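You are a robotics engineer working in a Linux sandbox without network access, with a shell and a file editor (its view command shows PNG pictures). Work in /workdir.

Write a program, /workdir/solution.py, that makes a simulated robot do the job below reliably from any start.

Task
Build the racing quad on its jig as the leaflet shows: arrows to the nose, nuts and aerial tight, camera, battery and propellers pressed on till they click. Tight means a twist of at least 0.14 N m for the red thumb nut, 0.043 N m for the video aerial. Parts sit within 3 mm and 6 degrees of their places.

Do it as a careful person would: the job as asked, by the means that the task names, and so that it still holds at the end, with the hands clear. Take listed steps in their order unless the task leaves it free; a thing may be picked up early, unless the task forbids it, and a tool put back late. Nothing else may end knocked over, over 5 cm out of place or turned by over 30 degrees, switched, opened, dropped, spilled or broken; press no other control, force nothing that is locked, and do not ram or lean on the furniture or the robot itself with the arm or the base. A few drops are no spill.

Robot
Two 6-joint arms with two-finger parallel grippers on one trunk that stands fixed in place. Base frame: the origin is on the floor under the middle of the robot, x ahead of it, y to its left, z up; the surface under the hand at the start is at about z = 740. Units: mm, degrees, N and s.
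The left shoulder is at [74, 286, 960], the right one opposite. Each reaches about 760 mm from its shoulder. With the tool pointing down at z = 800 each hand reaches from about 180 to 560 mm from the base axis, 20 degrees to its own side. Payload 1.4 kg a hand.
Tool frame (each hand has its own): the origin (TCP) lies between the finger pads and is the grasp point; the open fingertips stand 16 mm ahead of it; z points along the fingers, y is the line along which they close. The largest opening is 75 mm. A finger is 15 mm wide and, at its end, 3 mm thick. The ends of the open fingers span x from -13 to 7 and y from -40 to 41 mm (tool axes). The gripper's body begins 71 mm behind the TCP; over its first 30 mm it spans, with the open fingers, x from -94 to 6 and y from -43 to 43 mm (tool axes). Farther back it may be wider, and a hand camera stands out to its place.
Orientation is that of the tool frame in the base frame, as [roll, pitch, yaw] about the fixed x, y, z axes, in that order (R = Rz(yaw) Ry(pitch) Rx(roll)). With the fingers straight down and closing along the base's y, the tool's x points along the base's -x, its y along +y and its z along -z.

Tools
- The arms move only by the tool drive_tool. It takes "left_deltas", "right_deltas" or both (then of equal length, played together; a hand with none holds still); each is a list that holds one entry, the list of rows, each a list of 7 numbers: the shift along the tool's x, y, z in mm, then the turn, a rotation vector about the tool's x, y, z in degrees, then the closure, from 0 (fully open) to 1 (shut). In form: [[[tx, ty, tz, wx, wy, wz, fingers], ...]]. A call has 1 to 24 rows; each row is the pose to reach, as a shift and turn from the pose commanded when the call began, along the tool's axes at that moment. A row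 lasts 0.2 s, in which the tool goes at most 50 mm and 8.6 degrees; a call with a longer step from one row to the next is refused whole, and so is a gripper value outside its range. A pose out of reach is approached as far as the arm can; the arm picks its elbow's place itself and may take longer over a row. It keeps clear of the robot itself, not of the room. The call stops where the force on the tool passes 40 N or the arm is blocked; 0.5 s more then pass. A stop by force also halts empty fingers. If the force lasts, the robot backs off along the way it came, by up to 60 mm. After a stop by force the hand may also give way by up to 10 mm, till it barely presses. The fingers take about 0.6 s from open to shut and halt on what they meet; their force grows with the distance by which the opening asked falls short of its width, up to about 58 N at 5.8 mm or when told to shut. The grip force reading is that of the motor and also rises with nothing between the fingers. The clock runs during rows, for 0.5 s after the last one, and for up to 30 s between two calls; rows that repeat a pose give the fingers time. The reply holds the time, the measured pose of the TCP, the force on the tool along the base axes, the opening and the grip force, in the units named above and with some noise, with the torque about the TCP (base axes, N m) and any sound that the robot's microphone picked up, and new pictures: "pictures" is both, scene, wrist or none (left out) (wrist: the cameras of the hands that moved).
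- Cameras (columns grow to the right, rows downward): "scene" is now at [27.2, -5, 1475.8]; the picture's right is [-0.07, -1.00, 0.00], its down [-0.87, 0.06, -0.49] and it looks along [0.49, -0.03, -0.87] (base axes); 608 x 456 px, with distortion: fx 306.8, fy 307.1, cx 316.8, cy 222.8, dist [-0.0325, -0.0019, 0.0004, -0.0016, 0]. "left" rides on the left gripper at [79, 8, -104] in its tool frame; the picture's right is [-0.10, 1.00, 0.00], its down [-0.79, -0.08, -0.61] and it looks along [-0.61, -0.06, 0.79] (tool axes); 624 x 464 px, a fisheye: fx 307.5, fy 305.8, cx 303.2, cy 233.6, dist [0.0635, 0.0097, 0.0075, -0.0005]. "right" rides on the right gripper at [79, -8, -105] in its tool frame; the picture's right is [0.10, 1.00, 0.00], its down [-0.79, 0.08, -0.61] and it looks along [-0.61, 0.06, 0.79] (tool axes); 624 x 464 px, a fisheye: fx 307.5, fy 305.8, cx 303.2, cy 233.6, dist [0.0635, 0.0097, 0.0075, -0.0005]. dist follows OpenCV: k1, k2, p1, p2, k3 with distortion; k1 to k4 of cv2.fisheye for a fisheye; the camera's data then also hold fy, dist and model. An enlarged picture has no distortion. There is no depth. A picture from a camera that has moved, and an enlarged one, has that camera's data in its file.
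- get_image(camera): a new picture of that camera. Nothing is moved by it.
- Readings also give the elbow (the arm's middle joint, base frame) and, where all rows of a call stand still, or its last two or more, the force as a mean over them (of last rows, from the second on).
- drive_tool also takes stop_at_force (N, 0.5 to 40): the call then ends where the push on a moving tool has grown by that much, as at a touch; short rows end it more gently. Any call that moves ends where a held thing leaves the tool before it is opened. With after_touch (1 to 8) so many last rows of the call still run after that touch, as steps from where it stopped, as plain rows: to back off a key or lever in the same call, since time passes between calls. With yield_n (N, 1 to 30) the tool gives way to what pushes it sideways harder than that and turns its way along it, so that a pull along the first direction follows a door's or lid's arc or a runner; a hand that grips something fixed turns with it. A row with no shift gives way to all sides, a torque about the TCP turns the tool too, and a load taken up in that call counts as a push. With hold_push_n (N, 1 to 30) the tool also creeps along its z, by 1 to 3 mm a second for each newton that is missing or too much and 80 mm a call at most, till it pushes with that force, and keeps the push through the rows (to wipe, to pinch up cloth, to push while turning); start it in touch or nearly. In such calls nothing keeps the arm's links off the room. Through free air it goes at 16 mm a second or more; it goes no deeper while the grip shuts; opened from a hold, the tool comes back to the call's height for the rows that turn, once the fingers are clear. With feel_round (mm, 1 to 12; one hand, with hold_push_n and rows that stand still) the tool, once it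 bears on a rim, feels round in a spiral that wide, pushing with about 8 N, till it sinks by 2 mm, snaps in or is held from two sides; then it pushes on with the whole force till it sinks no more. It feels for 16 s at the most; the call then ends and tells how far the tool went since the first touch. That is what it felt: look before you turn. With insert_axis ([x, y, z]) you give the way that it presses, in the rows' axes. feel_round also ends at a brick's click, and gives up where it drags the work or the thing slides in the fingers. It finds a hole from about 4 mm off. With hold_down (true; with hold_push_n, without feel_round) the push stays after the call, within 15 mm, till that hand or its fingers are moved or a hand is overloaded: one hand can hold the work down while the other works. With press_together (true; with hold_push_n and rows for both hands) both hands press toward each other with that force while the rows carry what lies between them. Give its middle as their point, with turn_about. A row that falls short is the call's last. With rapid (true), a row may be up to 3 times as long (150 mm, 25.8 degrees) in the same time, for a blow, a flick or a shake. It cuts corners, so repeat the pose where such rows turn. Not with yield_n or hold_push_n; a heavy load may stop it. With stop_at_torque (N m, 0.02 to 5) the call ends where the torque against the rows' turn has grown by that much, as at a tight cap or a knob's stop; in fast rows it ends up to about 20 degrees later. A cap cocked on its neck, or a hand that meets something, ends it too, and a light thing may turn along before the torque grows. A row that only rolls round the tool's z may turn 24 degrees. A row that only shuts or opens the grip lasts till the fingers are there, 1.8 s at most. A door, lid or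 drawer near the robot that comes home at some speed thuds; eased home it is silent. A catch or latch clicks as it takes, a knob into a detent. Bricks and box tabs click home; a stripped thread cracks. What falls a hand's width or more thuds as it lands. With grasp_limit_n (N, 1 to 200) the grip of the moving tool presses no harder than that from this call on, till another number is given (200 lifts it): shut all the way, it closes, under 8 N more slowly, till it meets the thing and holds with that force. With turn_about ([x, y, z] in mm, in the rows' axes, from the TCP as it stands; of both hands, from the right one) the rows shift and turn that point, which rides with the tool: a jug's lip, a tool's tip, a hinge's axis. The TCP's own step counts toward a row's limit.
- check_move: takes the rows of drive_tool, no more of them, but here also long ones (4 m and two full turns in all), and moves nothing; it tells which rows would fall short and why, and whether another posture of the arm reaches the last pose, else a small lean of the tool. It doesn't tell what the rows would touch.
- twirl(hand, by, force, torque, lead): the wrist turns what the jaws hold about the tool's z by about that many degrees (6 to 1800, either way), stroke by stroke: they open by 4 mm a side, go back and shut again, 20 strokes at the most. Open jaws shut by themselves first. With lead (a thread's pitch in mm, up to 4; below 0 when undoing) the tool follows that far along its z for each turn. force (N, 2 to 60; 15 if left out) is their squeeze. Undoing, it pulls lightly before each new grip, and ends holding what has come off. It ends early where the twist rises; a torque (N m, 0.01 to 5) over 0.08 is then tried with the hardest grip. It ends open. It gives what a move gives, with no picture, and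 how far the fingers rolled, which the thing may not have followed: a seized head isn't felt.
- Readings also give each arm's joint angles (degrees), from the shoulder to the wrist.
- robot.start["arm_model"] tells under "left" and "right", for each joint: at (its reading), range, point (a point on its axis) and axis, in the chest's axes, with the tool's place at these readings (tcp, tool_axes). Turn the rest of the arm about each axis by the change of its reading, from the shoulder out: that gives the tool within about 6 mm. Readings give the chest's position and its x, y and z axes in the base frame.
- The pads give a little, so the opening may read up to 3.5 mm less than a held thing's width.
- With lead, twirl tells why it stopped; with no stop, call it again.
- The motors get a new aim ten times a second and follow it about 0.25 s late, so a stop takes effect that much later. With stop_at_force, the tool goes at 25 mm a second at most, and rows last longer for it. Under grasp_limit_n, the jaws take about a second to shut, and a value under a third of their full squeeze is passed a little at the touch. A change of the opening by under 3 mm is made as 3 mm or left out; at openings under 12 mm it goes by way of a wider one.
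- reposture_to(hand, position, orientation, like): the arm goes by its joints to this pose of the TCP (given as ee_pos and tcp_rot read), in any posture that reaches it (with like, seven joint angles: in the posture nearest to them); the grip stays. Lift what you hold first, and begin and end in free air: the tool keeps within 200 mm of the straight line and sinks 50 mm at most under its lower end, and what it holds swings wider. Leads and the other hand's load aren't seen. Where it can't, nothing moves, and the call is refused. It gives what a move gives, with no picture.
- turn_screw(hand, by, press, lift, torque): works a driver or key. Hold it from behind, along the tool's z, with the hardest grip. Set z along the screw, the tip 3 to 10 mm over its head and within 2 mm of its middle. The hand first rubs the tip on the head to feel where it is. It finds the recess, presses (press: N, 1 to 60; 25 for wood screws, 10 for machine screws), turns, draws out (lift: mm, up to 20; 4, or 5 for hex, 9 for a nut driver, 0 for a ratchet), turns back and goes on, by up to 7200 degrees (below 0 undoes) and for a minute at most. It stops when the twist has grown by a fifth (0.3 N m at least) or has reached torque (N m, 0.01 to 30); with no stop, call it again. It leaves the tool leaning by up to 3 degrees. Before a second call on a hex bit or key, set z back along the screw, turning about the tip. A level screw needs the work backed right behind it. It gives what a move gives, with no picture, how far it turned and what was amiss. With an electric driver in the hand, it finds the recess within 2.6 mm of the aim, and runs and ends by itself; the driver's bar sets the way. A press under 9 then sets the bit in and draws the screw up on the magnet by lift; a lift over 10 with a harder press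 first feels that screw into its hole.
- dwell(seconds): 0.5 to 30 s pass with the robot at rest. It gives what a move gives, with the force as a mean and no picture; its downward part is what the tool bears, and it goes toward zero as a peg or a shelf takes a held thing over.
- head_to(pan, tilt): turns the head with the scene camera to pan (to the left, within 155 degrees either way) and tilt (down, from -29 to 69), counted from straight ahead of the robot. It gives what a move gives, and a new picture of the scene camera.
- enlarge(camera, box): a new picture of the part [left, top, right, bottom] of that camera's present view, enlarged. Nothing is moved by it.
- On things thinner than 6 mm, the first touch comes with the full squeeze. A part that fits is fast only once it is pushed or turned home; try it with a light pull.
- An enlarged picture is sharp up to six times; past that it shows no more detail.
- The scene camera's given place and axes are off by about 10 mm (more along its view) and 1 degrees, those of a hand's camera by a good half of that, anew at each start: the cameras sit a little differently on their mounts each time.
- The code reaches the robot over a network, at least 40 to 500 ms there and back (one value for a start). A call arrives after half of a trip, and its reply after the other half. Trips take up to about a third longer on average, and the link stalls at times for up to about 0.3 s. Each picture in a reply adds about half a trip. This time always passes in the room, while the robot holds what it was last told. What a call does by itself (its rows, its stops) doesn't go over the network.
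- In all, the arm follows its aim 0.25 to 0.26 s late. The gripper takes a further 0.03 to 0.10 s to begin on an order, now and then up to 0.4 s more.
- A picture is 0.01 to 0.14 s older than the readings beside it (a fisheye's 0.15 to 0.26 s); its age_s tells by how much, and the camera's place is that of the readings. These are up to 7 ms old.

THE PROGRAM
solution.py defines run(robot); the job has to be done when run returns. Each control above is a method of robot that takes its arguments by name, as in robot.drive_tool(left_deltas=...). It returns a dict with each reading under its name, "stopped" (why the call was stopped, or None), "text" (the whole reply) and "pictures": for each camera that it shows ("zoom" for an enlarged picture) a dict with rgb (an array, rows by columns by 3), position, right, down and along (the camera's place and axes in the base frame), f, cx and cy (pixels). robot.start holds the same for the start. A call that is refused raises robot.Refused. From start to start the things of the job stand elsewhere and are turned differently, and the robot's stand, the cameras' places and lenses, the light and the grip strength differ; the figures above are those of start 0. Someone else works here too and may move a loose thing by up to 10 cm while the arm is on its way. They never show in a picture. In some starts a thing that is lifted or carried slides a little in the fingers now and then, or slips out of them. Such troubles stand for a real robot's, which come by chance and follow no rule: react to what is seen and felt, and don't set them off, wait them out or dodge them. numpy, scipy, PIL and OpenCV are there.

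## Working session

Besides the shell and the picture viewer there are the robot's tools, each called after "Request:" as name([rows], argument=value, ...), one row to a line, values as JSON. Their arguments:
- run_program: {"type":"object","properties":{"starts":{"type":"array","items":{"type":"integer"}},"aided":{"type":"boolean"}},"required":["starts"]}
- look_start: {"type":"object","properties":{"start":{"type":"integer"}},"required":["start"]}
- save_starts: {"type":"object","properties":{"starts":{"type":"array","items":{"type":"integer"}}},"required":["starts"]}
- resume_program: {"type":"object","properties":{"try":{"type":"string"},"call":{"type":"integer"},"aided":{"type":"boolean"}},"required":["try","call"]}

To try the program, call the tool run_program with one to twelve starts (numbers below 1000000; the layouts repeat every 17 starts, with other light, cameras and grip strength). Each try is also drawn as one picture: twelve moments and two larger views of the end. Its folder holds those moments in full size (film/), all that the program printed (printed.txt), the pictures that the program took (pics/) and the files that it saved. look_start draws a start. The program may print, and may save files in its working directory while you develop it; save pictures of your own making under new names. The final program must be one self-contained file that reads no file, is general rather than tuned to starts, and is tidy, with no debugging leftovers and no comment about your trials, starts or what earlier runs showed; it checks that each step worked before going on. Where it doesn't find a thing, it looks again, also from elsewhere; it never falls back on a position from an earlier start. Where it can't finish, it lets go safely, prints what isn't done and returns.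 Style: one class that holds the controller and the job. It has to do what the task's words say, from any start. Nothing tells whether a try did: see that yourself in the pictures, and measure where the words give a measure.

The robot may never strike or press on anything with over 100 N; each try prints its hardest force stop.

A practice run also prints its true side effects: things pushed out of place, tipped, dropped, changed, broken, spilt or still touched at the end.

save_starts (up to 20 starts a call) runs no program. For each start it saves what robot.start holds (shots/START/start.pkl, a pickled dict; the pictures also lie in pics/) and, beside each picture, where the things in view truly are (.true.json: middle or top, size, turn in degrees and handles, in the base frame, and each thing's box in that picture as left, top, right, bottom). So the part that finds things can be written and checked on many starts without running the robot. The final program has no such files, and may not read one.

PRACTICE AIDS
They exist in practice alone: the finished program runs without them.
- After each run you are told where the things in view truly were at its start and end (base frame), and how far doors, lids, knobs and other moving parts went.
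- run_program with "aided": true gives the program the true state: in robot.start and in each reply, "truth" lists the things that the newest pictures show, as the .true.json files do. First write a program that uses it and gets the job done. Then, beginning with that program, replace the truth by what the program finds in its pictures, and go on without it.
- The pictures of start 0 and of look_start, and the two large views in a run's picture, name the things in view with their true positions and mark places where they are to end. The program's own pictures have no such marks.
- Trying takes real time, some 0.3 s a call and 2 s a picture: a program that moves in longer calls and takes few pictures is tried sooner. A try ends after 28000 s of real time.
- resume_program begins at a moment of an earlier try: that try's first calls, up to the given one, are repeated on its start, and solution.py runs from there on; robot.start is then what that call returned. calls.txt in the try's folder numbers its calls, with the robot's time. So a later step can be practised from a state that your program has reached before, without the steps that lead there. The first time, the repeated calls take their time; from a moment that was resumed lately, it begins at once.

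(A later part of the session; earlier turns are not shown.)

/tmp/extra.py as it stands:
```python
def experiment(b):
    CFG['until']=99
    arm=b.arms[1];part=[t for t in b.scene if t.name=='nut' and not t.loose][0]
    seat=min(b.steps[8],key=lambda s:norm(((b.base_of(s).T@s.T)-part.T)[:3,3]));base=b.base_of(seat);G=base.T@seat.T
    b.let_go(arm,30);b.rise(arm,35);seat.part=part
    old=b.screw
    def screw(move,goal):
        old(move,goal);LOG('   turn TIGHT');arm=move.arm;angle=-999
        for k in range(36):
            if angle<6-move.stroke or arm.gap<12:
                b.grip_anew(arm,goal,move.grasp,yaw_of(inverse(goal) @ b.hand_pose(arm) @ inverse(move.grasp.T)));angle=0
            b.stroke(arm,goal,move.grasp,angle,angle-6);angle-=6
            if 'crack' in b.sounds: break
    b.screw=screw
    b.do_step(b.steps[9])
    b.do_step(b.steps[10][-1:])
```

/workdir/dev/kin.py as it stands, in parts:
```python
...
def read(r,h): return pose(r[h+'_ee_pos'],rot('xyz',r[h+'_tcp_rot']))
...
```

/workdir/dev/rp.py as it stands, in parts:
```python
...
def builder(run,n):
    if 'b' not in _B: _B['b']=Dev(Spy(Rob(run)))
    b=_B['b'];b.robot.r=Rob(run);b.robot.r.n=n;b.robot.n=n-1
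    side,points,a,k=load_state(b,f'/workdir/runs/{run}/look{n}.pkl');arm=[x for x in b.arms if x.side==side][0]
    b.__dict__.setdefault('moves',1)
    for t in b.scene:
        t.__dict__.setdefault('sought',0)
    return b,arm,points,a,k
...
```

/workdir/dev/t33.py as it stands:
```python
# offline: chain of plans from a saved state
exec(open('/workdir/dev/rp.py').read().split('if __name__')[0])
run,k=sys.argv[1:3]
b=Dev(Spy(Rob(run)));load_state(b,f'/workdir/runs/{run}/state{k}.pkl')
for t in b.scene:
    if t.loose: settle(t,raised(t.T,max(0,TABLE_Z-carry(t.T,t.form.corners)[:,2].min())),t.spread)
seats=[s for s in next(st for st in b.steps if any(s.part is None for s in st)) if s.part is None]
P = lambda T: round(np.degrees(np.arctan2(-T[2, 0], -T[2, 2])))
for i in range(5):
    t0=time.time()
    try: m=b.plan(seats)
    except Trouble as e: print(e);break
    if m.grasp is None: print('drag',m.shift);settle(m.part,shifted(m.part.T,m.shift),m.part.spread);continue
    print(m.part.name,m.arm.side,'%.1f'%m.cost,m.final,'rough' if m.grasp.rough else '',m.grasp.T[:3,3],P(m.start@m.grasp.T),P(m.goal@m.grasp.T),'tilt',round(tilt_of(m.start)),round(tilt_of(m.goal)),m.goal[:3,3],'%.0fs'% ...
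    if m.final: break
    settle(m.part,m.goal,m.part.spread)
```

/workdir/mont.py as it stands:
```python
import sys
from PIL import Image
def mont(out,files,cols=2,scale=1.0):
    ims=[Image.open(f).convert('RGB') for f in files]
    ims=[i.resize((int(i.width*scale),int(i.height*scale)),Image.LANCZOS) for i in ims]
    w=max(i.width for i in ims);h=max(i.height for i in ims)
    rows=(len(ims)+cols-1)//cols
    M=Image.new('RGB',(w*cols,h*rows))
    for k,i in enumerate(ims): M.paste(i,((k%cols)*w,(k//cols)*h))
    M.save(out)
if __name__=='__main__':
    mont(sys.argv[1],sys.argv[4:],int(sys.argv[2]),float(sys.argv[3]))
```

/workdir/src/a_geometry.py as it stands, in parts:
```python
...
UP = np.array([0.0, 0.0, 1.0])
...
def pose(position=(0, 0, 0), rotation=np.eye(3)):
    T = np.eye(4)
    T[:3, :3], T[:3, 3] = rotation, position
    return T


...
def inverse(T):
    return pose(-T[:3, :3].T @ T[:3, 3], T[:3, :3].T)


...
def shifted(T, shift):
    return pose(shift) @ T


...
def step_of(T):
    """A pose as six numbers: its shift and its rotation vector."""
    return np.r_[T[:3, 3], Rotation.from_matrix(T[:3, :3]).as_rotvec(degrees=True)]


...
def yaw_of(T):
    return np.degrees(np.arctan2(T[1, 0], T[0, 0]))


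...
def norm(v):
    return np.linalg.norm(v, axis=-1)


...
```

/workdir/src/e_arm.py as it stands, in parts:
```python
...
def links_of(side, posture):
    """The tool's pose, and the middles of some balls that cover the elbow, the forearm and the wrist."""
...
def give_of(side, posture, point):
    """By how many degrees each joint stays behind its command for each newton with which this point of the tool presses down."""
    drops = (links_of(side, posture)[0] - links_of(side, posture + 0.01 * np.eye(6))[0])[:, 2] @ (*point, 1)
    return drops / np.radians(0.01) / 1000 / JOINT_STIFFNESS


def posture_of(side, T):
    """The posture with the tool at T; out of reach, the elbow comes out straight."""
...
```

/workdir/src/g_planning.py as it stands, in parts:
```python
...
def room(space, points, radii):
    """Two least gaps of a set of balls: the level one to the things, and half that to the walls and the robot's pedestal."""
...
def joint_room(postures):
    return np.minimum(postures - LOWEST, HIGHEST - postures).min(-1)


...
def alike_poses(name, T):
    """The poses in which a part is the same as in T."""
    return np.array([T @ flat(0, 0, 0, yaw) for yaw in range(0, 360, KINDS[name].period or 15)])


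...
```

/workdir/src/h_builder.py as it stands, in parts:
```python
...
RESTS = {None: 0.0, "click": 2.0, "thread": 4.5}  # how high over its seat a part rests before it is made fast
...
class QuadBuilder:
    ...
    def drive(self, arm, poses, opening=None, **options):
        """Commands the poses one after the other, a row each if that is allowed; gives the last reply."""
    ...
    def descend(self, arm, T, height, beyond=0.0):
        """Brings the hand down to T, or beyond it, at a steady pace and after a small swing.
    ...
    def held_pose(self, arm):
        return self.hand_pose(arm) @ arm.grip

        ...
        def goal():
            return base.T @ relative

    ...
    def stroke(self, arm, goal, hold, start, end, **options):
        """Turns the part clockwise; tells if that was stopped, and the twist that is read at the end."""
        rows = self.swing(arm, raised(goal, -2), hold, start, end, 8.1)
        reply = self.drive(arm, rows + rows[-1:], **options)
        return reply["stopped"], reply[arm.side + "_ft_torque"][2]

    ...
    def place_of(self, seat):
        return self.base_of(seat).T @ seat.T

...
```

```bash
cd /workdir; for s in 30 31 32; do grep "miss" runs/035_start$s/log.txt | sed 's/.*\] \[//; s/\].*//' | awk '{n=sqrt($1^2+$2^2+$3^2); a[int(NR/12)]+=n/12} END{for(i=0;i in a;i++) printf "%.1f ", a[i]; print ""}'; done; sed -n 1472,1570p runs/035_start30/log.txt | cut -c1-190
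```

```text
0.5 0.3 0.5 0.3 0.5 0.5 0.5 0.5 0.3 0.3 0.3 0.5 0.5 2.2 2.0 3.2 0.2 
0.3 0.3 0.3 0.4 0.4 0.4 0.4 0.3 0.3 0.4 0.5 0.3 0.6 0.8 0.8 0.1 
0.3 0.3 0.4 0.4 0.4 0.3 0.4 0.3 0.5 0.5 0.4 0.4 0.7 1.4 1.4 
MOVE 31 done 19 call 1080
 pick battery left cost 3.8 final w 59.8 at [ 0.  5. 29.] pitch 21 22 open 75.0 68.8 stroke 0.0 from [318. 106. 740.] to [484.  11. 809.]
  1081 drive l n19  [315.9 107.3 831.7] F [ 1. -2. -0.] o 74.6 g 0.0  stops so far: 4
  1082 drive l n10  [312.9 110.4 811.9] F [ 1. -0.  0.] o 74.6 g 0.0  stops so far: 4
   miss [-12.2  -3.8   4.2] [ 2.8  3.6 -0.8] r324
  1083 LOOK f394 0.4s tip [ 0.5 -1.1  0.1 -0.1  0.1  0.1] ji77 tr90 grar63 grpr5 ba76
  1084 drive l n15  [317.5 103.6 766.1] F [-0. -0.  0.] o 74.6 g 0.1  stops so far: 4
   miss [-3.3 -0.6 -1.4] [ 2.8  3.5 -0.7] r324
  1085 LOOK f752 0.4s tip [ 0.  -0.2 -0.1 -0.  -0.   0. ] grpr7 ba47
  1086 drive l n17  [319.3 101.6 767.3] F [-0. -1. -0.] o 74.6 g 0.1  stops so far: 4
   miss [-0.6  0.  -0.4] [ 2.8  3.6 -0.7] r324
  1087 LOOK f759 0.4s tip [ 0.2 -0.3 -0.2 -0.  -0.   0. ] grpr0 ba54
  1088 drive l n1 grasp_lim=45.0 [318.6 100.4 768.1] F [-1.  0.  0.] o 60.3 g 42.7  stops so far: 4
  1089 drive l n5  [320.7  97.8 808.3] F [-1. -0. -2.] o 60.3 g 42.0  stops so far: 4
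   HELD 0.50 278 [ 0.6 -1.2  0.5  0.5 -2.4 -1.3] SLID
  1091 drive l n24  [431.4  38.2 852.6] F [-3.  4. -1.] o 60.1 g 42.5  stops so far: 4
  1092 drive l n11  [485.5  -9.6 864. ] F [-0.  1. -0.] o 60.1 g 42.6  stops so far: 4
  1093 drive l n10  [484.9  -9.7 845. ] F [ 2. -3.  5.] o 60.1 g 42.5  stops so far: 4
   miss [ 6.5  4.9 -8.8] [ 2.3  3.3 -1. ] r509
  1094 LOOK f695 1.6s tip [-0.9 -1.   0.6  0.2  0.1  0. ] ji26 topl58 grar47 puar49 puar67 blbo24 yebo8 grpr0 pupr77 ba60 ae45 nu62 sl54 sl0 bopl23 nu70 rebo62 grpr8 pupr72 grip [ 0.  -0.1 -
  1095 drive l n12  [483.9  -0.2 841.8] F [ 1. -1. -1.] o 60.1 g 42.4  stops so far: 4
   miss [ -0.   -1.2 -11.1] [ 3.   3.9 -0.8] r509
  1096 LOOK f705 1.5s tip [ 0.2 -0.2 -0.5 -0.  -0.   0. ] ji38 ra89 topl54 grar61 grar18 puar47 puar71 blbo7 yebo2 grpr0 pupr66 ba60 nu22 sl58 sl3 bopl28 nu62 rebo42 grpr12 pupr71 grip [-0. 
  1097 drive l n12  [480.2  -1.  849.5] F [-3.  3. -1.] o 60.1 g 41.7  stops so far: 4
   miss [-2.   1.2 -3.8] [ 3.3  4.5 -0.9] r509
  1098 LOOK f737 1.7s tip [-0.3 -0.2 -0.2 -0.   0.  -0. ] ji41 topl51 grar65 grar27 puar40 puar76 blbo6 yebo5 grpr0 pupr65 ba54 ae6 nu8 sl51 sl3 bopl30 nu68 rebo36 grpr13 pupr62 grip [ 0.1  
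  1099 drive l n11  [483.   -2.  853.7] F [-3.  2. -1.] o 60.1 g 42.0  stops so far: 4
   miss [0.5 0.5 0.4] [ 3.3  4.3 -0.7] r509
  1100 LOOK f734 1.5s tip [ 0.  -0.2 -0.   0.  -0.  -0. ] ji32 topl56 grar61 grar31 puar59 puar73 blbo7 yebo4 grpr0 pupr67 ba62 ae5 nu9 sl48 sl6 bopl27 nu72 rebo41 grpr10 pupr62 grip [ 0.2 -
  1101 drive l n15  [484.4  -0.8 843.1] F [-0. -1. -0.] o 60.1 g 42.0  stops so far: 4
  1102 LOOK f675 1.6s tip [ 0.   0.  -0.1 -0.1 -0.   0.1] ji47 ra86 topl56 grar56 grar34 puar41 puar68 blbo3 yebo9 grpr0 pupr71 ba60 ae3 nu10 ca88 sl54 sl70 bopl30 nu34 rebo39 grpr12 pupr69 
 at [ 2.1  0.8  5.7  4.7 -3.5 -1.8]
 ON
  1103 drive l n7  [484.   -1.2 842.7] F [ 1. -1.  3.] o 60.1 g 42.0  stops so far: 4
  1104 LOOK f672 1.7s tip [ 0.1  0.5 -0.2 -0.   0.   0.1] ji37 ra90 topl55 grar62 grar24 puar44 puar70 blbo5 yebo10 grpr0 pupr68 ba60 ae0 nu6 ca88 sl58 sl71 bopl35 nu48 rebo39 grpr10 pupr72 
 at [ 2.1  0.6  4.9  3.9 -3.5 -1.8]
  1105 drive l n7  [483.5  -1.9 841.3] F [-1.  1.  1.] o 60.1 g 42.1  stops so far: 4
  1106 LOOK f672 1.6s tip [-0.5 -0.2 -0.3  0.   0.1  0.1] ji45 ra95 topl56 grar63 grar29 puar46 puar68 blbo5 yebo10 grpr0 pupr70 ba60 ae3 nu9 ca76 sl57 sl54 bopl37 nu42 rebo39 grpr7 pupr69 g
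 at [ 2.   0.7  4.1  3.8 -3.5 -1.8]
  1107 drive l n7  [483.7  -1.6 840.3] F [ 2. -0.  4.] o 60.1 g 41.7  stops so far: 4
  1108 LOOK f672 1.5s tip [ 0.5  0.1  0.5  0.1 -0.1 -0. ] ji40 ra95 topl57 grar62 grar24 puar47 puar70 blbo6 yebo8 grpr0 pupr70 ba62 ae3 nu8 ca82 sl57 sl38 bopl39 nu52 rebo38 grpr7 pupr69 gr
 at [ 1.7  0.6  3.2  3.5 -3.3 -1.8]
 PRESS 22
  1109 drive l n14  [485.9  -4.5 849.7] F [-2.  1. -2.] o 60.1 g 41.6  stops so far: 4
 PRESS 30
  1110 drive l n17  [488.7  -7.5 857.3] F [ 3. -4.  0.] o 60.1 g 41.7  stops so far: 4
 PRESS 37
  1111 drive l n22  [493.2 -11.5 866.6] F [-2.  2. -0.] o 60.1 g 41.1  stops so far: 4
  1112 drive l n1  [498.5 -15.5 878. ] F [-1.  1. -1.] o 69.1 g 0.0  stops so far: 4
TROUBLE the battery did not click
  1113 drive l n6  [502.7 -19.5 893.4] F [ 0.  1. -0.] o 69.1 g 0.1  stops so far: 4
  1114 drive l n16  [ 321.8  330.2 1126.1] F [-0.  0. -1.] o 69.1 g 0.1  stops so far: 4
SURVEY 1124 gone []
FOUND 1124  n 23 0s
MOVE 32 done 19 call 1124
 pick battery right cost 2.9 final w 31 at [-5.  0. 29.] pitch 22 22 open 47.0 47.0 stroke 0.0 from [484.  11. 812.] to [484.  11. 809.]
  1125 drive r n18  [483.   10.5 910.4] F [-4. -2. -1.] o 47.1 g 0.0  stops so far: 4
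  1126 drive r n10  [482.4  10.  883.6] F [1. 1. 1.] o 47.1 g 0.0  stops so far: 4
   miss [ 1.2  2.3 -3.4] [-0.5  0.6  0.4] r523
  1127 LOOK f405 1.6s tip [-0.  -0.2 -0.  -0.1 -0.1  0. ] ji97 topl51 grar58 grar67 puar48 puar46 grpr42 pupr88 ba41 ae93 nu71 ca92 sl5 bopl61 nu62 grpr15 pupr66
  1128 drive r n15  [479.1   8.3 851.9] F [0. 1. 1.] o 47.1 g 0.1  stops so far: 4
   miss [ 0.7 -0.1  5.4] [-0.1 -0.1  0.4] r520
  1129 LOOK f864 1.7s tip [-0.1  0.1  0.4  0.1  0.   0. ] ji80 topl70 grar59 puar46 puar69 grpr31 pupr77 ba31 ae82 bopl77 nu53 pupr33
  1130 drive r n17  [478.8   6.5 848.6] F [-1. -0. -1.] o 47.1 g 0.1  stops so far: 4
   miss [-0.6 -0.7  2.7] [-0.   0.   0.5] r520
  1131 LOOK f870 1.7s tip [-0.   0.  -0.   0.  -0.   0.1] ji76 topl70 grar60 puar50 puar12 grpr32 pupr76 ba31 ae82 bopl80 nu47 pupr54
  1132 drive r n17  [478.9   8.5 848.2] F [-0. -1. -1.] o 47.1 g 0.0  stops so far: 4
   miss [0.8 0.7 2.2] [ 0.1 -0.1  0.5] r520
  1133 LOOK f868 1.5s tip [ 0.1 -0.1  0.   0.  -0.   0.1] ji69 topl71 grar56 puar48 puar13 grpr30 pupr80 ba31 ae84 bopl77 nu56 pupr54
  1134 drive r n17  [478.3   8.5 845.6] F [ 0. -0.  1.] o 47.1 g 0.0  stops so far: 4
   miss [ 0.4  0.8 -0.4] [0.1 0.1 0.6] r520
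  1135 LOOK f871 1.6s tip [-0.2  0.3 -0.  -0.  -0.   0. ] ji66 topl69 grar57 puar51 puar14 grpr30 pupr85 ba30 ae81 bopl79 nu56 pupr48
  1136 drive r n1 grasp_lim=45.0 [480.    8.2 844.9] F [-3. -1. -0.] o 30.6 g 44.8  stops so far: 4
  1137 drive r n5  [478.5   6.3 882.3] F [-3. -2. -1.] o 30.6 g 44.4  stops so far: 4
   HELD 0.71 221 [-4.5 -0.3  1.  -0.4  4.8 -0.9] SLID
  1139 drive r n2  [478.9   9.1 875.1] F [-1.  0. -2.] o 30.6 g 44.3  stops so far: 4
  1140 drive r n10  [481.6   7.7 855.2] F [-3. -2. -0.] o 30.6 g 44.9  stops so far: 4
   miss [-2.2 -1.4 -3.2] [-0.3  0.3  0.5] r525
  1141 LOOK f816 1.5s tip [ 0.1 -0.2  0.3 -0.  -0.   0.1] ji67 topl74 grar60 puar52 puar6 grpr24 pupr73 ba65 ae98 bopl72 nu52 pupr36 grip [-0.   0.  -0.1  0.  -0.2  0. ] 
  1142 drive r n11  [481.6  10.3 857.7] F [ 0.  0. -0.] o 30.6 g 44.1  stops so far: 4
   miss [-0.4  0.5 -0.4] [-0.1  0.4  0.4] r525
  1143 LOOK f797 1.3s tip [ 0.2  0.1  0.2 -0.  -0.1 -0.1] ji81 topl77 grar61 puar54 puar88 grpr26 pupr72 ba70 ae96 bopl67 nu50 pupr38 grip [ 0.  0.  0. -0. -0. -0.] 
  1144 drive r n15  [482.5  10.4 843. ] F [ 1. -1. -1.] o 30.6 g 43.4  stops so far: 4
  1145 LOOK f771 1.4s tip [ 0.2 -0.6  0.2 -0.   0.   0. ] ji82 topl84 grar60 grar51 puar54 puar60 grpr24 pupr74 ba68 ae86 bopl60 nu40 grpr21 pupr46 grip [ 0.  -0.   0.  -0.1  0.2 -0. ] 
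 at [-0.3  0.5  1.3  0.4  0.5  0.6]
 ON
  1146 drive r n7  [482.1  11.7 842.8] F [1. 1. 3.] o 30.6 g 44.8  stops so far: 4
  1147 LOOK f771 1.5s tip [ 0.6 -1.4 -0.   0.   0.1  0.1] ji88 topl87 grar60 grar49 puar56 puar64 grpr25 pupr75 ba64 ae86 bopl55 nu37 grpr16 pupr48 grip [ 0.1 -0.  -0.1  0.1 -0.1 -0.1] 
 at [-0.3  0.1  1.1  0.4  0.2  0.3]
 PRESS 22
  1148 drive r n14  [481.6  11.9 842.5] F [2. 1. 1.] o 30.4 g 44.1  heard: snap stops so far: 4
  1149 drive r n1  [481.7  12.2 842.6] F [0. 0. 1.] o 47.3 g 0.1  stops so far: 4
  1150 drive r n4  [483.3  13.5 880.8] F [-4. -2. -1.] o 47.3 g 0.1  stops so far: 4
  1151 LOOK f618 1.4s tip [ 1.1 -0.8 -0.5  0.  -0.   0.1] ji96 topl63 grar63 grar49 puar52 puar47 grpr30 pupr83 ba83 ae93 nu32 sl0 bopl64 nu56 grpr22 pupr73
 seated True [-0.2  0.2 -0.4  0.8 -0.8  0.3]
  1152 drive r n5  [486.2  15.5 932.1] F [-2. -0. -0.] o 47.3 g 0.0  stops so far: 4
  1153 drive r n18  [ 306.  -340.7 1130.7] F [1. 0. 2.] o 47.3 g 0.0  stops so far: 4
```

```bash
cd /workdir; cp -r src old/src_1945; ./ed <<'E'
sub('h_','''        miss = self.descend(arm, T, height)
        arm.aim = shifted(arm.aim, miss)
''','''        miss = self.descend(arm, T, height)
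        askew = norm(step_of(inverse(arm.aim) @ arm.read)[3:]) > 0.9
        arm.aim = pose(arm.aim[:3, 3] + miss, (arm.read if askew else arm.aim)[:3, :3])
''',
'''        forces = np.r_[np.arange(3, force, 3), force, force, np.arange(force - 5, 0, -5), 0]
        self.drive(arm, list(links_of(arm.side, posture + np.outer(forces, give_of(arm.side, posture, arm.grip[:3, 3])))[0]))
''','''        give = give_of(arm.side, posture, arm.grip[:3, 3])
        forces = np.r_[np.arange(3, force, 3), force, force, np.arange(force - 5, 0, -5), 0]
        if self.drive(arm, list(links_of(arm.side, posture + np.outer(forces, give))[0]))["stopped"]:
            arm.aim = links_of(arm.side, posture_of(arm.side, arm.read) + FORCE_AFTER_STOP * give)[0]
            self.drive(arm, [links_of(arm.side, posture)[0]] * 2)
''',
'''CLICK_FORCES = (22, 30, 37)
''','''CLICK_FORCES, FORCE_AFTER_STOP = (22, 30, 37), 2.4
''',
'''        across = self.place_of(seat.base)[:3, 1]
        for _ in range(3):
''','''        across, rest = self.place_of(seat.base)[:3, 1], pose(arm.read[:3, 3] - UP / 2, arm.aim[:3, :3])
        for _ in range(4):
''',
'''            rest = pose(arm.read[:3, 3] - miss * across - UP / 2, arm.aim[:3, :3])
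''','''            rest = shifted(rest, -np.clip(miss, -3, 3) * across)
''',
'''            if height < RESTS[seat.fastening] + 1.5:
''','''            if height < RESTS[seat.fastening] + 1.5 and abs(yaw_of(inverse(goal()) @ self.held_pose(arm))) < 3:
''',
'''alike_poses(s.name, T), s.entry + 38, s.fastening == "thread")
                 for s, T in zip(seats, places)]''','''alike_poses(s.name, T), s.entry + 38, s.fastening)
                 for s, T in zip(seats, places)]''')
sub('g_p','''def rate_site(space, arms, grasps, poses, lift=65, turning=False):
    """For each arm and grasp, the best of the alike poses of a part, its cost and the opening there.
    For turning, the hand has to be free to make a clockwise stroke from that pose."""
''','''def hidden(space, spots, eyes):
    """Whether things around the spots hide them from the eyes."""
    slopes = (eyes - spots) / np.maximum(norm((eyes - spots)[..., :2]), 1)[..., None]
    return room(space, spots[..., None, :] + np.arange(13, 50, 3)[:, None] * slopes[..., None, :], 0)[0] < 0


def rate_site(space, arms, grasps, poses, lift=65, fastening=None):
    """For each arm and grasp, the best of the alike poses of a part, its cost and the opening there.
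    A part is best made fast by an upright hand; on a thread it has to be in sight, with room for a clockwise stroke."""
''',
'''    if turning:
''','''    if fastening == "thread":
''',
'''steps[runs.argmin(0)] * 360 / len(poses)
''','''steps[runs.argmin(0)] * 360 / len(poses)
        eyes = (tools @ arms[0].mount)[:, :3, 3].reshape(len(poses), 1, -1, 3)
        costs += 8 * hidden(space, poses[:, None, None, :3, 3] + 12 * UP, eyes)
    if fastening:
        costs += 60 * np.maximum(0.86 + tools[:, 2, 2], 0).reshape(len(poses), 1, -1)
''')
E
grep -n "^MOVE\| pick" runs/035_start36/log.txt | grep -A1 "MOVE 1[6-8] "| cut -c1-150; for a in "035_start36 18" "035_start30 24" "035_start30 30" "035_start30 23" "034_start17 23"; do echo == $a; python dev/t33.py $a; done
```

```text
447:MOVE 16 done 12 call 327
448: pick nut left cost 6.3 final w 19.4 at [-5.  0. 23.] pitch 22 22 open 35.4 35.4 stroke 90.0 from [471. -16. 740.] to [444. 164. 809.]
661:MOVE 17 done 13 call 475
662: pick nut right cost 8.1 final w 19.4 at [-6.  0. 22.] pitch 32 32 open 35.4 35.4 stroke 75.0 from [ 474. -212.  740.] to [444.  60. 809.]
921:MOVE 18 done 14 call 655
922: pick aerial right cost 19.6 final w 17.8 at [ 8. -0. 67.] pitch 46 46 open 33.8 33.8 stroke 75.0 from [ 562. -167.  746.] to [443. 190. 777.]
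== 035_start36 18
aerial right 16.3 False  [-1.1  0.  69.1] -22 -22 tilt 0 0 [288.8  20.4 740. ] 2s
aerial left 0.3 True  [-3.9  0.  68.9] 12 12 tilt 0 0 [443.4 190.2 776.8] 1s
== 035_start30 24
green propeller left 28.2 True  [-6.1 -3.2 17.4] 46 46 tilt 0 0 [411.1  85.2 785.4] 4s
== 035_start30 30
green propeller left 19.5 False  [-1.8  0.  18. ] 0 0 tilt 0 0 [317.7 -29.7 740. ] 2s
green propeller right 5.5 True  [ 0.6  0.  18.9] -12 -12 tilt 0 0 [557.6 -64.5 785.3] 1s
== 035_start30 23
purple propeller left 7.8 True  [-5.3  1.4 18.7] 32 32 tilt 0 0 [559.5  83.4 785.3] 1s
== 034_start17 23
green propeller left 22.4 True  [-6.1 -1.6 18.1] 40 40 tilt 0 0 [565.6 -63.1 786. ] 2s
```

```bash
cd /workdir; for s in 30 31 32; do cat runs/035_start$s/printed.txt; done; grep -n "TROUBLE" runs/035_start3[0-2]/log.txt; sed -n 1337,1377p runs/035_start30/log.txt | cut -c1-200
```

```text
Looking again: the bottom plate is not home.
Looking again: the green propeller did not click.
Looking again: the green propeller did not click.
Looking again: the purple propeller could not be lined up.
Looking again: the battery did not click.
The quad is built.
Looking again: the nut does not lie as expected.
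Looking again: the fingers did not get round the nut.
The quad is built.
Looking again: the purple arm does not lie as expected.
Looking again: the purple arm was not grasped.
The quad is built.
runs/035_start30/log.txt:81:TROUBLE the bottom plate is not home
runs/035_start30/log.txt:1248:TROUBLE the green propeller did not click
runs/035_start30/log.txt:1279:TROUBLE the green propeller did not click
runs/035_start30/log.txt:1366:TROUBLE the purple propeller could not be lined up
runs/035_start30/log.txt:1521:TROUBLE the battery did not click
runs/035_start31/log.txt:693:TROUBLE the nut does not lie as expected
runs/035_start31/log.txt:707:TROUBLE the fingers did not get round the nut
runs/035_start32/log.txt:55:TROUBLE the purple arm does not lie as expected
runs/035_start32/log.txt:163:TROUBLE the purple arm was not grasped
 pick purple propeller left cost 12.1 final w 14 at [-5. -1. 19.] pitch 22 22 open 23.0 30.0 stroke 0.0 from [436. 385. 740.] to [408. -62. 785.]
  982 drive r n12  [ 301.9 -342.1 1124.2] F [-0.  1.  0.] o 75.0 g 0.0  stops so far: 2
  983 drive l n16  [432.1 378.4 819.2] F [-2. -1.  1.] o 23.1 g 0.0  stops so far: 2
  984 drive l n10  [431.7 380.4 796.2] F [2. 0. 1.] o 23.1 g 0.0  stops so far: 2
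   miss [-0.4 -0.1 -0.6] [ 1.4  2.6 -0.7] r386
  985 LOOK f541 0.1s tip [ 0.8 -0.1  0.3 -0.1  0.1  0.1] pupr80 grpr65
  986 drive l n15  [429.7 381.6 756.3] F [ 0. -1.  3.] o 23.1 g 0.0  stops so far: 2
   miss [-1.3 -1.4 -0.2] [ 1.4  2.4 -0.8] r386
  987 LOOK f868 0.3s tip [ 0.5  0.5  0.2 -0.1  0.1  0.1] pupr66 grpr54
  988 drive l n17  [431.5 379.  756.5] F [1. 0. 1.] o 23.1 g 0.1  stops so far: 2
   miss [0.3 0.9 0.1] [ 1.2  2.4 -0.8] r386
  989 LOOK f865 0.3s tip [ 0.3  0.   0.2 -0.1  0.  -0. ] pupr57 grpr52
  990 drive l n1 grasp_lim=45.0 [432.7 377.3 757.7] F [2. 1. 1.] o 12.8 g 39.2  stops so far: 2
  991 drive l n5  [434.2 376.5 797.8] F [-0.  1. -0.] o 12.8 g 39.6  stops so far: 2
   HELD 0.74 176 [ 2.7  0.5  1.2 -0.2  0.   5.9] SLID
  993 drive l n24  [462.6  17.9 864.7] F [-4.  2.  0.] o 12.8 g 39.5  stops so far: 2
  994 drive l n6  [409.5 -70.4 842. ] F [-0.  1.  0.] o 12.8 g 39.5  stops so far: 2
  995 drive l n10  [406.7 -69.9 813.9] F [ 0. -1.  2.] o 12.8 g 39.4  stops so far: 2
   miss [-1.1  2.7 -8.1] [ 1.   2.5 -0.7] r502
  996 LOOK f684 0.3s tip [-0.8 -0.6 -0.4  0.1 -0.   0.1] ji97 tr63 topl85 puar72 pupr69 nu4 grip [-0.1 -0.1 -0.   0.  -0.1  0.2] 
  997 drive l n12  [410.1 -66.9 816.3] F [ 1. -1.  0.] o 12.8 g 39.4  stops so far: 2
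   miss [-1.  -0.7 -6. ] [ 1.3  3.  -0.7] r502
  998 LOOK f712 0.3s tip [ 1.4  1.1 -0.  -0.1  0.  -0.1] ji97 tr62 topl84 puar65 pupr70 nu34 grip [-0.1 -0.   0.1  0.   0.2 -0. ] 
  999 drive l n12  [412.6 -73.5 847.1] F [-1.  1.  0.] o 12.8 g 39.4  stops so far: 2
   miss [ 6.   0.8 24.9] [ 0.7  2.  -0.6] r502
  1000 LOOK f682 0.3s tip [ 1.   0.5  0.2 -0.2 -0.  -0.1] ji97 tr76 topl92 puar75 pupr78 nu32 grip [ 0.2  0.  -0.   0.1 -0.4  0.2] 
  1001 drive l n10  [401.8 -68.7 817.6] F [-2.  2. -0.] o 12.8 g 39.2  stops so far: 2
   miss [-5.3  4.7 -4.2] [ 1.3  3.  -0.7] r502
  1002 LOOK f665 0.3s tip [-1.6 -1.1 -0.6  0.2 -0.   0.2] ji98 tr64 topl87 puar68 pupr72 nu12 grip [-0.   0.  -0.  -0.   0.2  0. ] 
TROUBLE the purple propeller could not be lined up
  1003 drive l n6  [406.2 -73.8 864.5] F [ 0. -1. -1.] o 12.8 g 39.2  stops so far: 2
  1004 drive l n5  [319.9 -65.8 790. ] F [ 2. -3.  0.] o 12.8 g 39.0  stops so far: 2
  1005 drive l n10  [319.8 -67.3 761.8] F [-0. -0.  1.] o 12.8 g 39.4  stops so far: 2
   miss [ 0.4 -0.1  3.6] [ 0.6  2.3 -0.5] r441
  1006 drive l n1  [317.9 -66.9 763.2] F [ 2. -2. -0.] o 29.7 g 0.0  stops so far: 2
  1007 drive l n5  [318.6 -66.4 806.3] F [ 0. -0. -1.] o 29.7 g 0.1  stops so far: 2
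  1008 drive l n24  [ 407.4  227.4 1058.9] F [ 2. -1.  1.] o 29.7 g 0.1  stops so far: 2
  1009 drive l n12  [ 318.6  334.7 1136.2] F [2. 0. 3.] o 29.7 g 0.0  stops so far: 2
SURVEY 1019 gone []
FOUND 1019 pupr[318 -59 745] s0.91 m1.84 n 23 0s
MOVE 29 done 17 call 1019
```

```bash
cd /workdir; grep -E "^ *(99[3-9]|100[0-2]) " runs/035_start30/calls.txt | cut -c1-300; cat > dev/t51.py <<'E'
exec(open('/workdir/dev/rp.py').read().split('if __name__')[0])
for n in map(int,sys.argv[2:]):
    b,arm,points,a,k=builder(sys.argv[1],n)
    print(n,'read',posture_of(arm.side,arm.read),'aim',posture_of(arm.side,arm.aim),'room %.1f'%joint_room(posture_of(arm.side,arm.read)), arm.read[:3,3],arm.aim[:3,3])
E
python dev/t51.py 035_start30 996 998 1000 1002 1094 1096 1098 1100 1060 1062 1064; cd runs/035_start30; python ../../mont.py /tmp/m.jpg 4 0.7 ov996.jpg ov998.jpg ov1000.jpg ov1002.jpg ov1094.jpg ov1096.jpg ov1098.jpg ov1100.jpg
```

```text
993 2224.1 s drive_tool
994 2226.1 s drive_tool
995 2228.9 s drive_tool
996 2229.2 s enlarge
997 2232.8 s drive_tool
998 2233.1 s enlarge
999 2234.9 s drive_tool
1000 2235.2 s enlarge
1001 2238.4 s drive_tool
1002 2238.7 s enlarge
996 read [-45.   66.4  38.9  74.6 -20.1 -79.3] aim [-45.1  61.4  49.4  66.3 -19.1 -78.5] room 9.4 [406.7 -69.9 813.9] [407.6 -67.9 810.1]
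998 read [-44.5  67.9  35.5  77.1 -20.1 -79.5] aim [-44.6  61.4  48.9  66.8 -19.  -78.6] room 6.9 [410.1 -66.9 816.3] [411.  -65.  812.5]
1000 read [-44.8  72.1  20.   87.1 -20.1 -79.2] aim [-44.9  63.7  37.4  75.9 -19.2 -78.5] room -7.0 [412.6 -73.5 847.1] [413.5 -71.5 843.3]
1002 read [-45.3  65.5  39.8  75.  -20.  -78.6] aim [-45.5  59.7  51.8  65.4 -18.7 -77.7] room 9.0 [401.8 -68.7 817.6] [402.7 -66.7 813.8]
1094 read [-37.1  55.8  52.7  54.9  12.7  38.7] aim [-37.   50.8  63.6  45.3  13.1  39.4] room 25.7 [484.9  -9.7 845. ] [485.4  -7.6 841.2]
1096 read [-36.4  53.9  57.2  52.4  12.6  38. ] aim [-36.1  48.3  69.2  41.2  12.6  38.6] room 30.2 [483.9  -0.2 841.8] [484.4   1.9 838. ]
1098 read [-36.8  53.3  56.4  54.3  13.3  39.6] aim [-36.6  46.9  69.9  41.8  13.5  40.3] room 29.4 [480.2  -1.  849.5] [480.7   1.1 845.7]
1100 read [-36.7  54.1  53.9  56.   13.3  39.5] aim [-36.5  47.6  67.7  43.4  13.4  40. ] room 26.9 [483.   -2.  853.7] [483.5   0.1 849.9]
1060 read [-38.8  63.1  52.3  25.1   6.4   9. ] aim [-38.7  61.4  57.2  20.1   6.8   9. ] room 25.3 [552.3 -80.2 816.2] [552.9 -78.1 812.4]
1062 read [-38.   63.1  51.3  26.6   5.6  10.1] aim [-38.   60.9  57.6  20.4   6.4  10. ] room 24.3 [554.8 -75.4 818.9] [555.3 -73.3 815.1]
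1064 read [-38.5  63.   50.9  27.2   7.   10.4] aim [-38.5  60.6  57.6  20.6   7.8  10.4] room 23.9 [553.4 -76.5 821.8] [553.9 -74.4 818. ]
```

View /tmp/m.jpg

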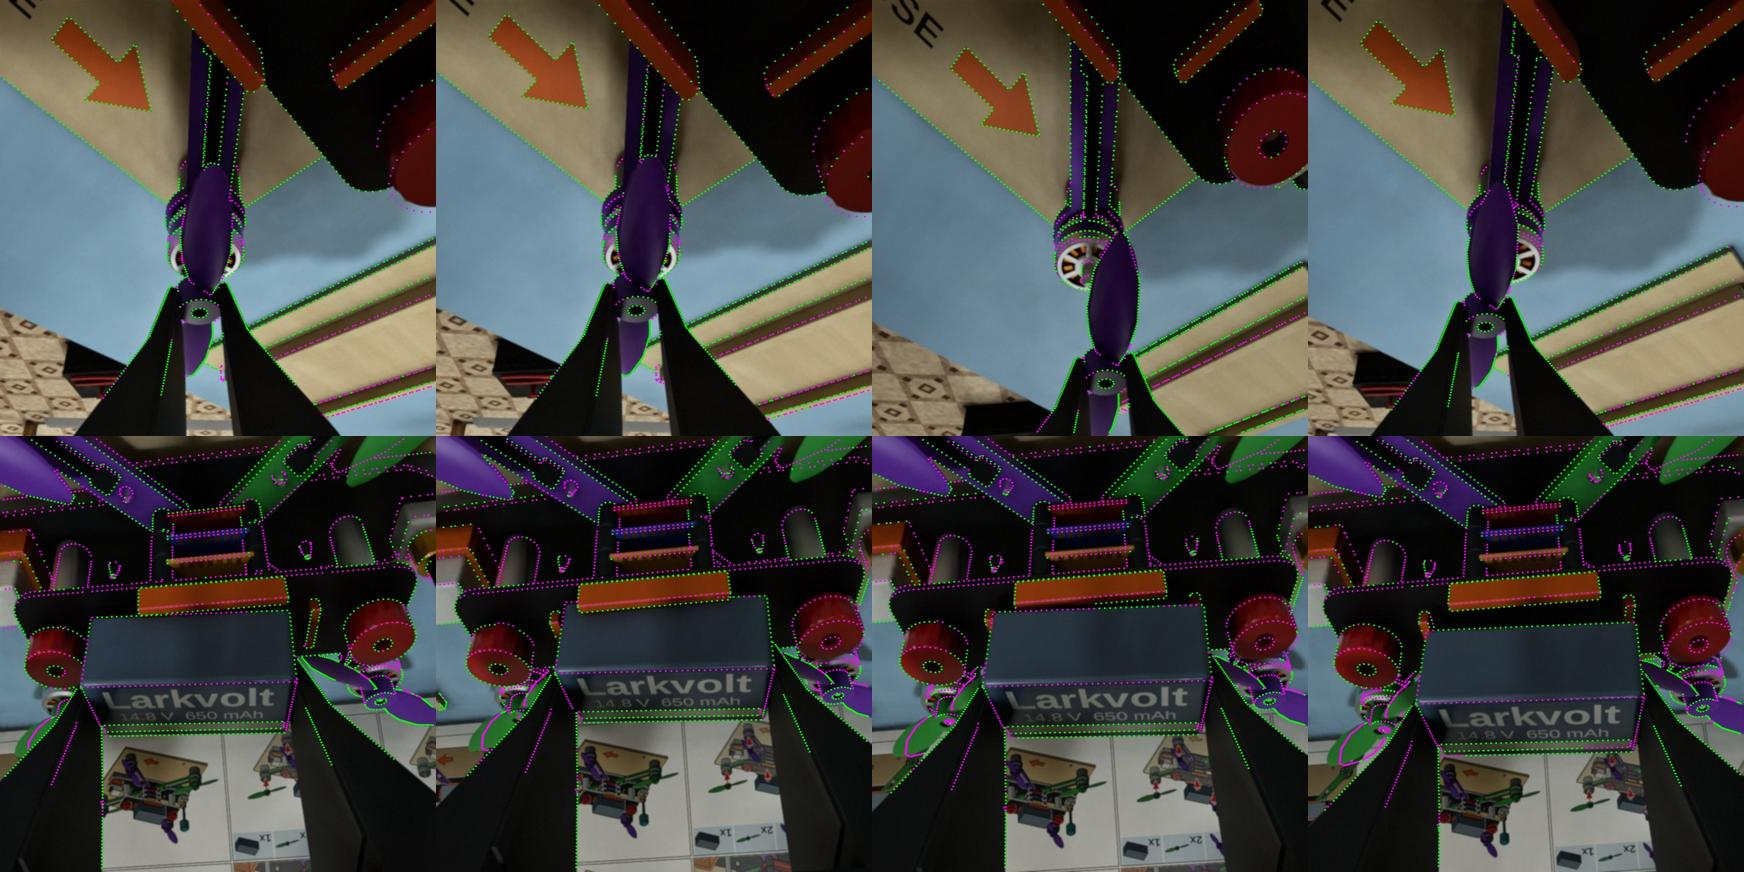

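```bash
cd /workdir; cat > dev/t52.py <<'E'
import sys,glob,re
for d in sorted(glob.glob('/workdir/runs/03[2-5]*')):
    T={int(l.split()[0]):float(l.split()[1]) for l in open(d+'/calls.txt') if l.split()[0].isdigit()}
    out=[]
    L=[l for l in open(d+'/log.txt') if re.match(r'\s+\d+ drive',l)]
    if not L: continue
    off=0
    for l in L:
        w=l.split();n=int(w[0]);rows=int(w[3][1:])
        if n-1 in T and n in T and 'stopped' not in l and T[n]-T[n-1]<rows*0.2+0.3: out.append(f'{n}:n{rows}/{T[n]-T[n-1]:.1f}')
    print(d[-11:],len(L),out[:20])
E
python dev/t52.py; grep -E "^ *(109[1-9]|110[0-9]|111[0-2]) " runs/035_start30/calls.txt | tr '\n' ';'; grep -rh -o -i -E "[^.;]*(reach|short)[^.;]*" runs/*/log.txt runs/*/printed.txt | sed 's/[0-9.-]\+/N/g' | cut -c1-200 | sort | uniq -c | sort -rn | head
```

```text
032_start23 143 ['290:n3/0.2', '291:n8/1.4', '292:n1/0.1', '294:n10/0.2', '296:n21/3.1', '298:n12/1.5', '300:n1/0.1', '301:n21/1.5', '304:n10/1.4', '306:n21/0.2', '312:n1/0.1', '313:n12/1.5', '316:n21/1.5', '318:n12/0.2', '319:n10/1.5', '321:n21/2.7', '324:n10/0.1', '330:n3/0.1', '336:n3/0.2', '341:n1/0.1']
033_start24 797 []
033_start25 898 []
033_start26 1135 []
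033_start27 1086 []
034_start17 653 []
034_start18 1173 []
034_start28 257 []
034_start29 841 []
035_start30 813 ['999:n12/1.8', '1113:n6/1.2']
035_start31 726 []
035_start32 708 []
035_start36 1070 []
1091 2434.9 s drive_tool;1092 2437.9 s drive_tool;1093 2440.6 s drive_tool;1094 2440.9 s enlarge;1095 2445.9 s drive_tool;1096 2446.2 s enlarge;1097 2451.2 s drive_tool;1098 2451.5 s enlarge;1099 2456.6 s drive_tool;1100 2456.8 s enlarge;1101 2462.7 s drive_tool;1102 2462.9 s enlarge;1103 2466.9 s drive_tool;1104 2467.2 s enlarge;1105 2471.3 s drive_tool;1106 2471.6 s enlarge;1107 2475.7 s drive_tool;1108 2475.9 s enlarge;1109 2481.3 s drive_tool;1110 2485.5 s drive_tool;1111 2490.6 s drive_tool;1112 2492.1 s drive_tool;      5 cam (N, N, N) (N, N, N) every row is in reach
      4  short by N
      2  no clear posture reaches the last pose from here)
      1 {'stopped': None, 'text': "left hand would fall short: row N, N, N, N (row N: the arm would meet the robot's body
      1 top (N, N, N) (N, N, N) every row is in reach
      1 rollN high (N, N, N) (N, N, N) every row is in reach
      1 rollN (N, N, N) (N, N, N) left hand would fall short: row N, N, N, N, N, N, N, N, N, N, N, N, N, N, N, N, N, N, N, N (row N: the arm would meet the robot's body
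      1 rollN (N, N, N) (N, N, N) left hand would fall short: row N, N, N, N, N, N, N, N, N, N (row N: the arm would meet the robot's body
      1 negN (N, N, N) (N, N, N) every row is in reach
      1  no clear posture reaches the last pose from here)", 'pictures': {}, 'real': N
```

```bash
cd /workdir; cat dev/cfg.json; cat dev/extra.py; timeout 400 python dev/fake.py 4 2>&1 | tail -5; tail -3 /tmp/d4/log.txt; grep -c . /tmp/d4/log.txt; grep -E "TROUBLE|Trace|Error" /tmp/d4/log.txt | head; cat mk.sh
```

```text
{}
The quad is built.
4 calls 367 rows 3587 57.18180704116821
 seated True [0. 0. 0. 0. 0. 0.]
  366 drive l n6  [483.   77.6 931.5] F [0. 0. 0.] o 47.0 g 0  heard: snap
  367 drive l n18  [ 297.3  339.7 1130. ] F [0. 0. 0.] o 47.0 g 0  heard: snap
599
#!/bin/bash
cd /workdir; if [ "$1" = final ]; then cat src/*.py > solution.py; else cat src/*.py dev/hook.py > solution.py; fi; python -c "import ast;ast.parse(open('solution.py').read())"
```

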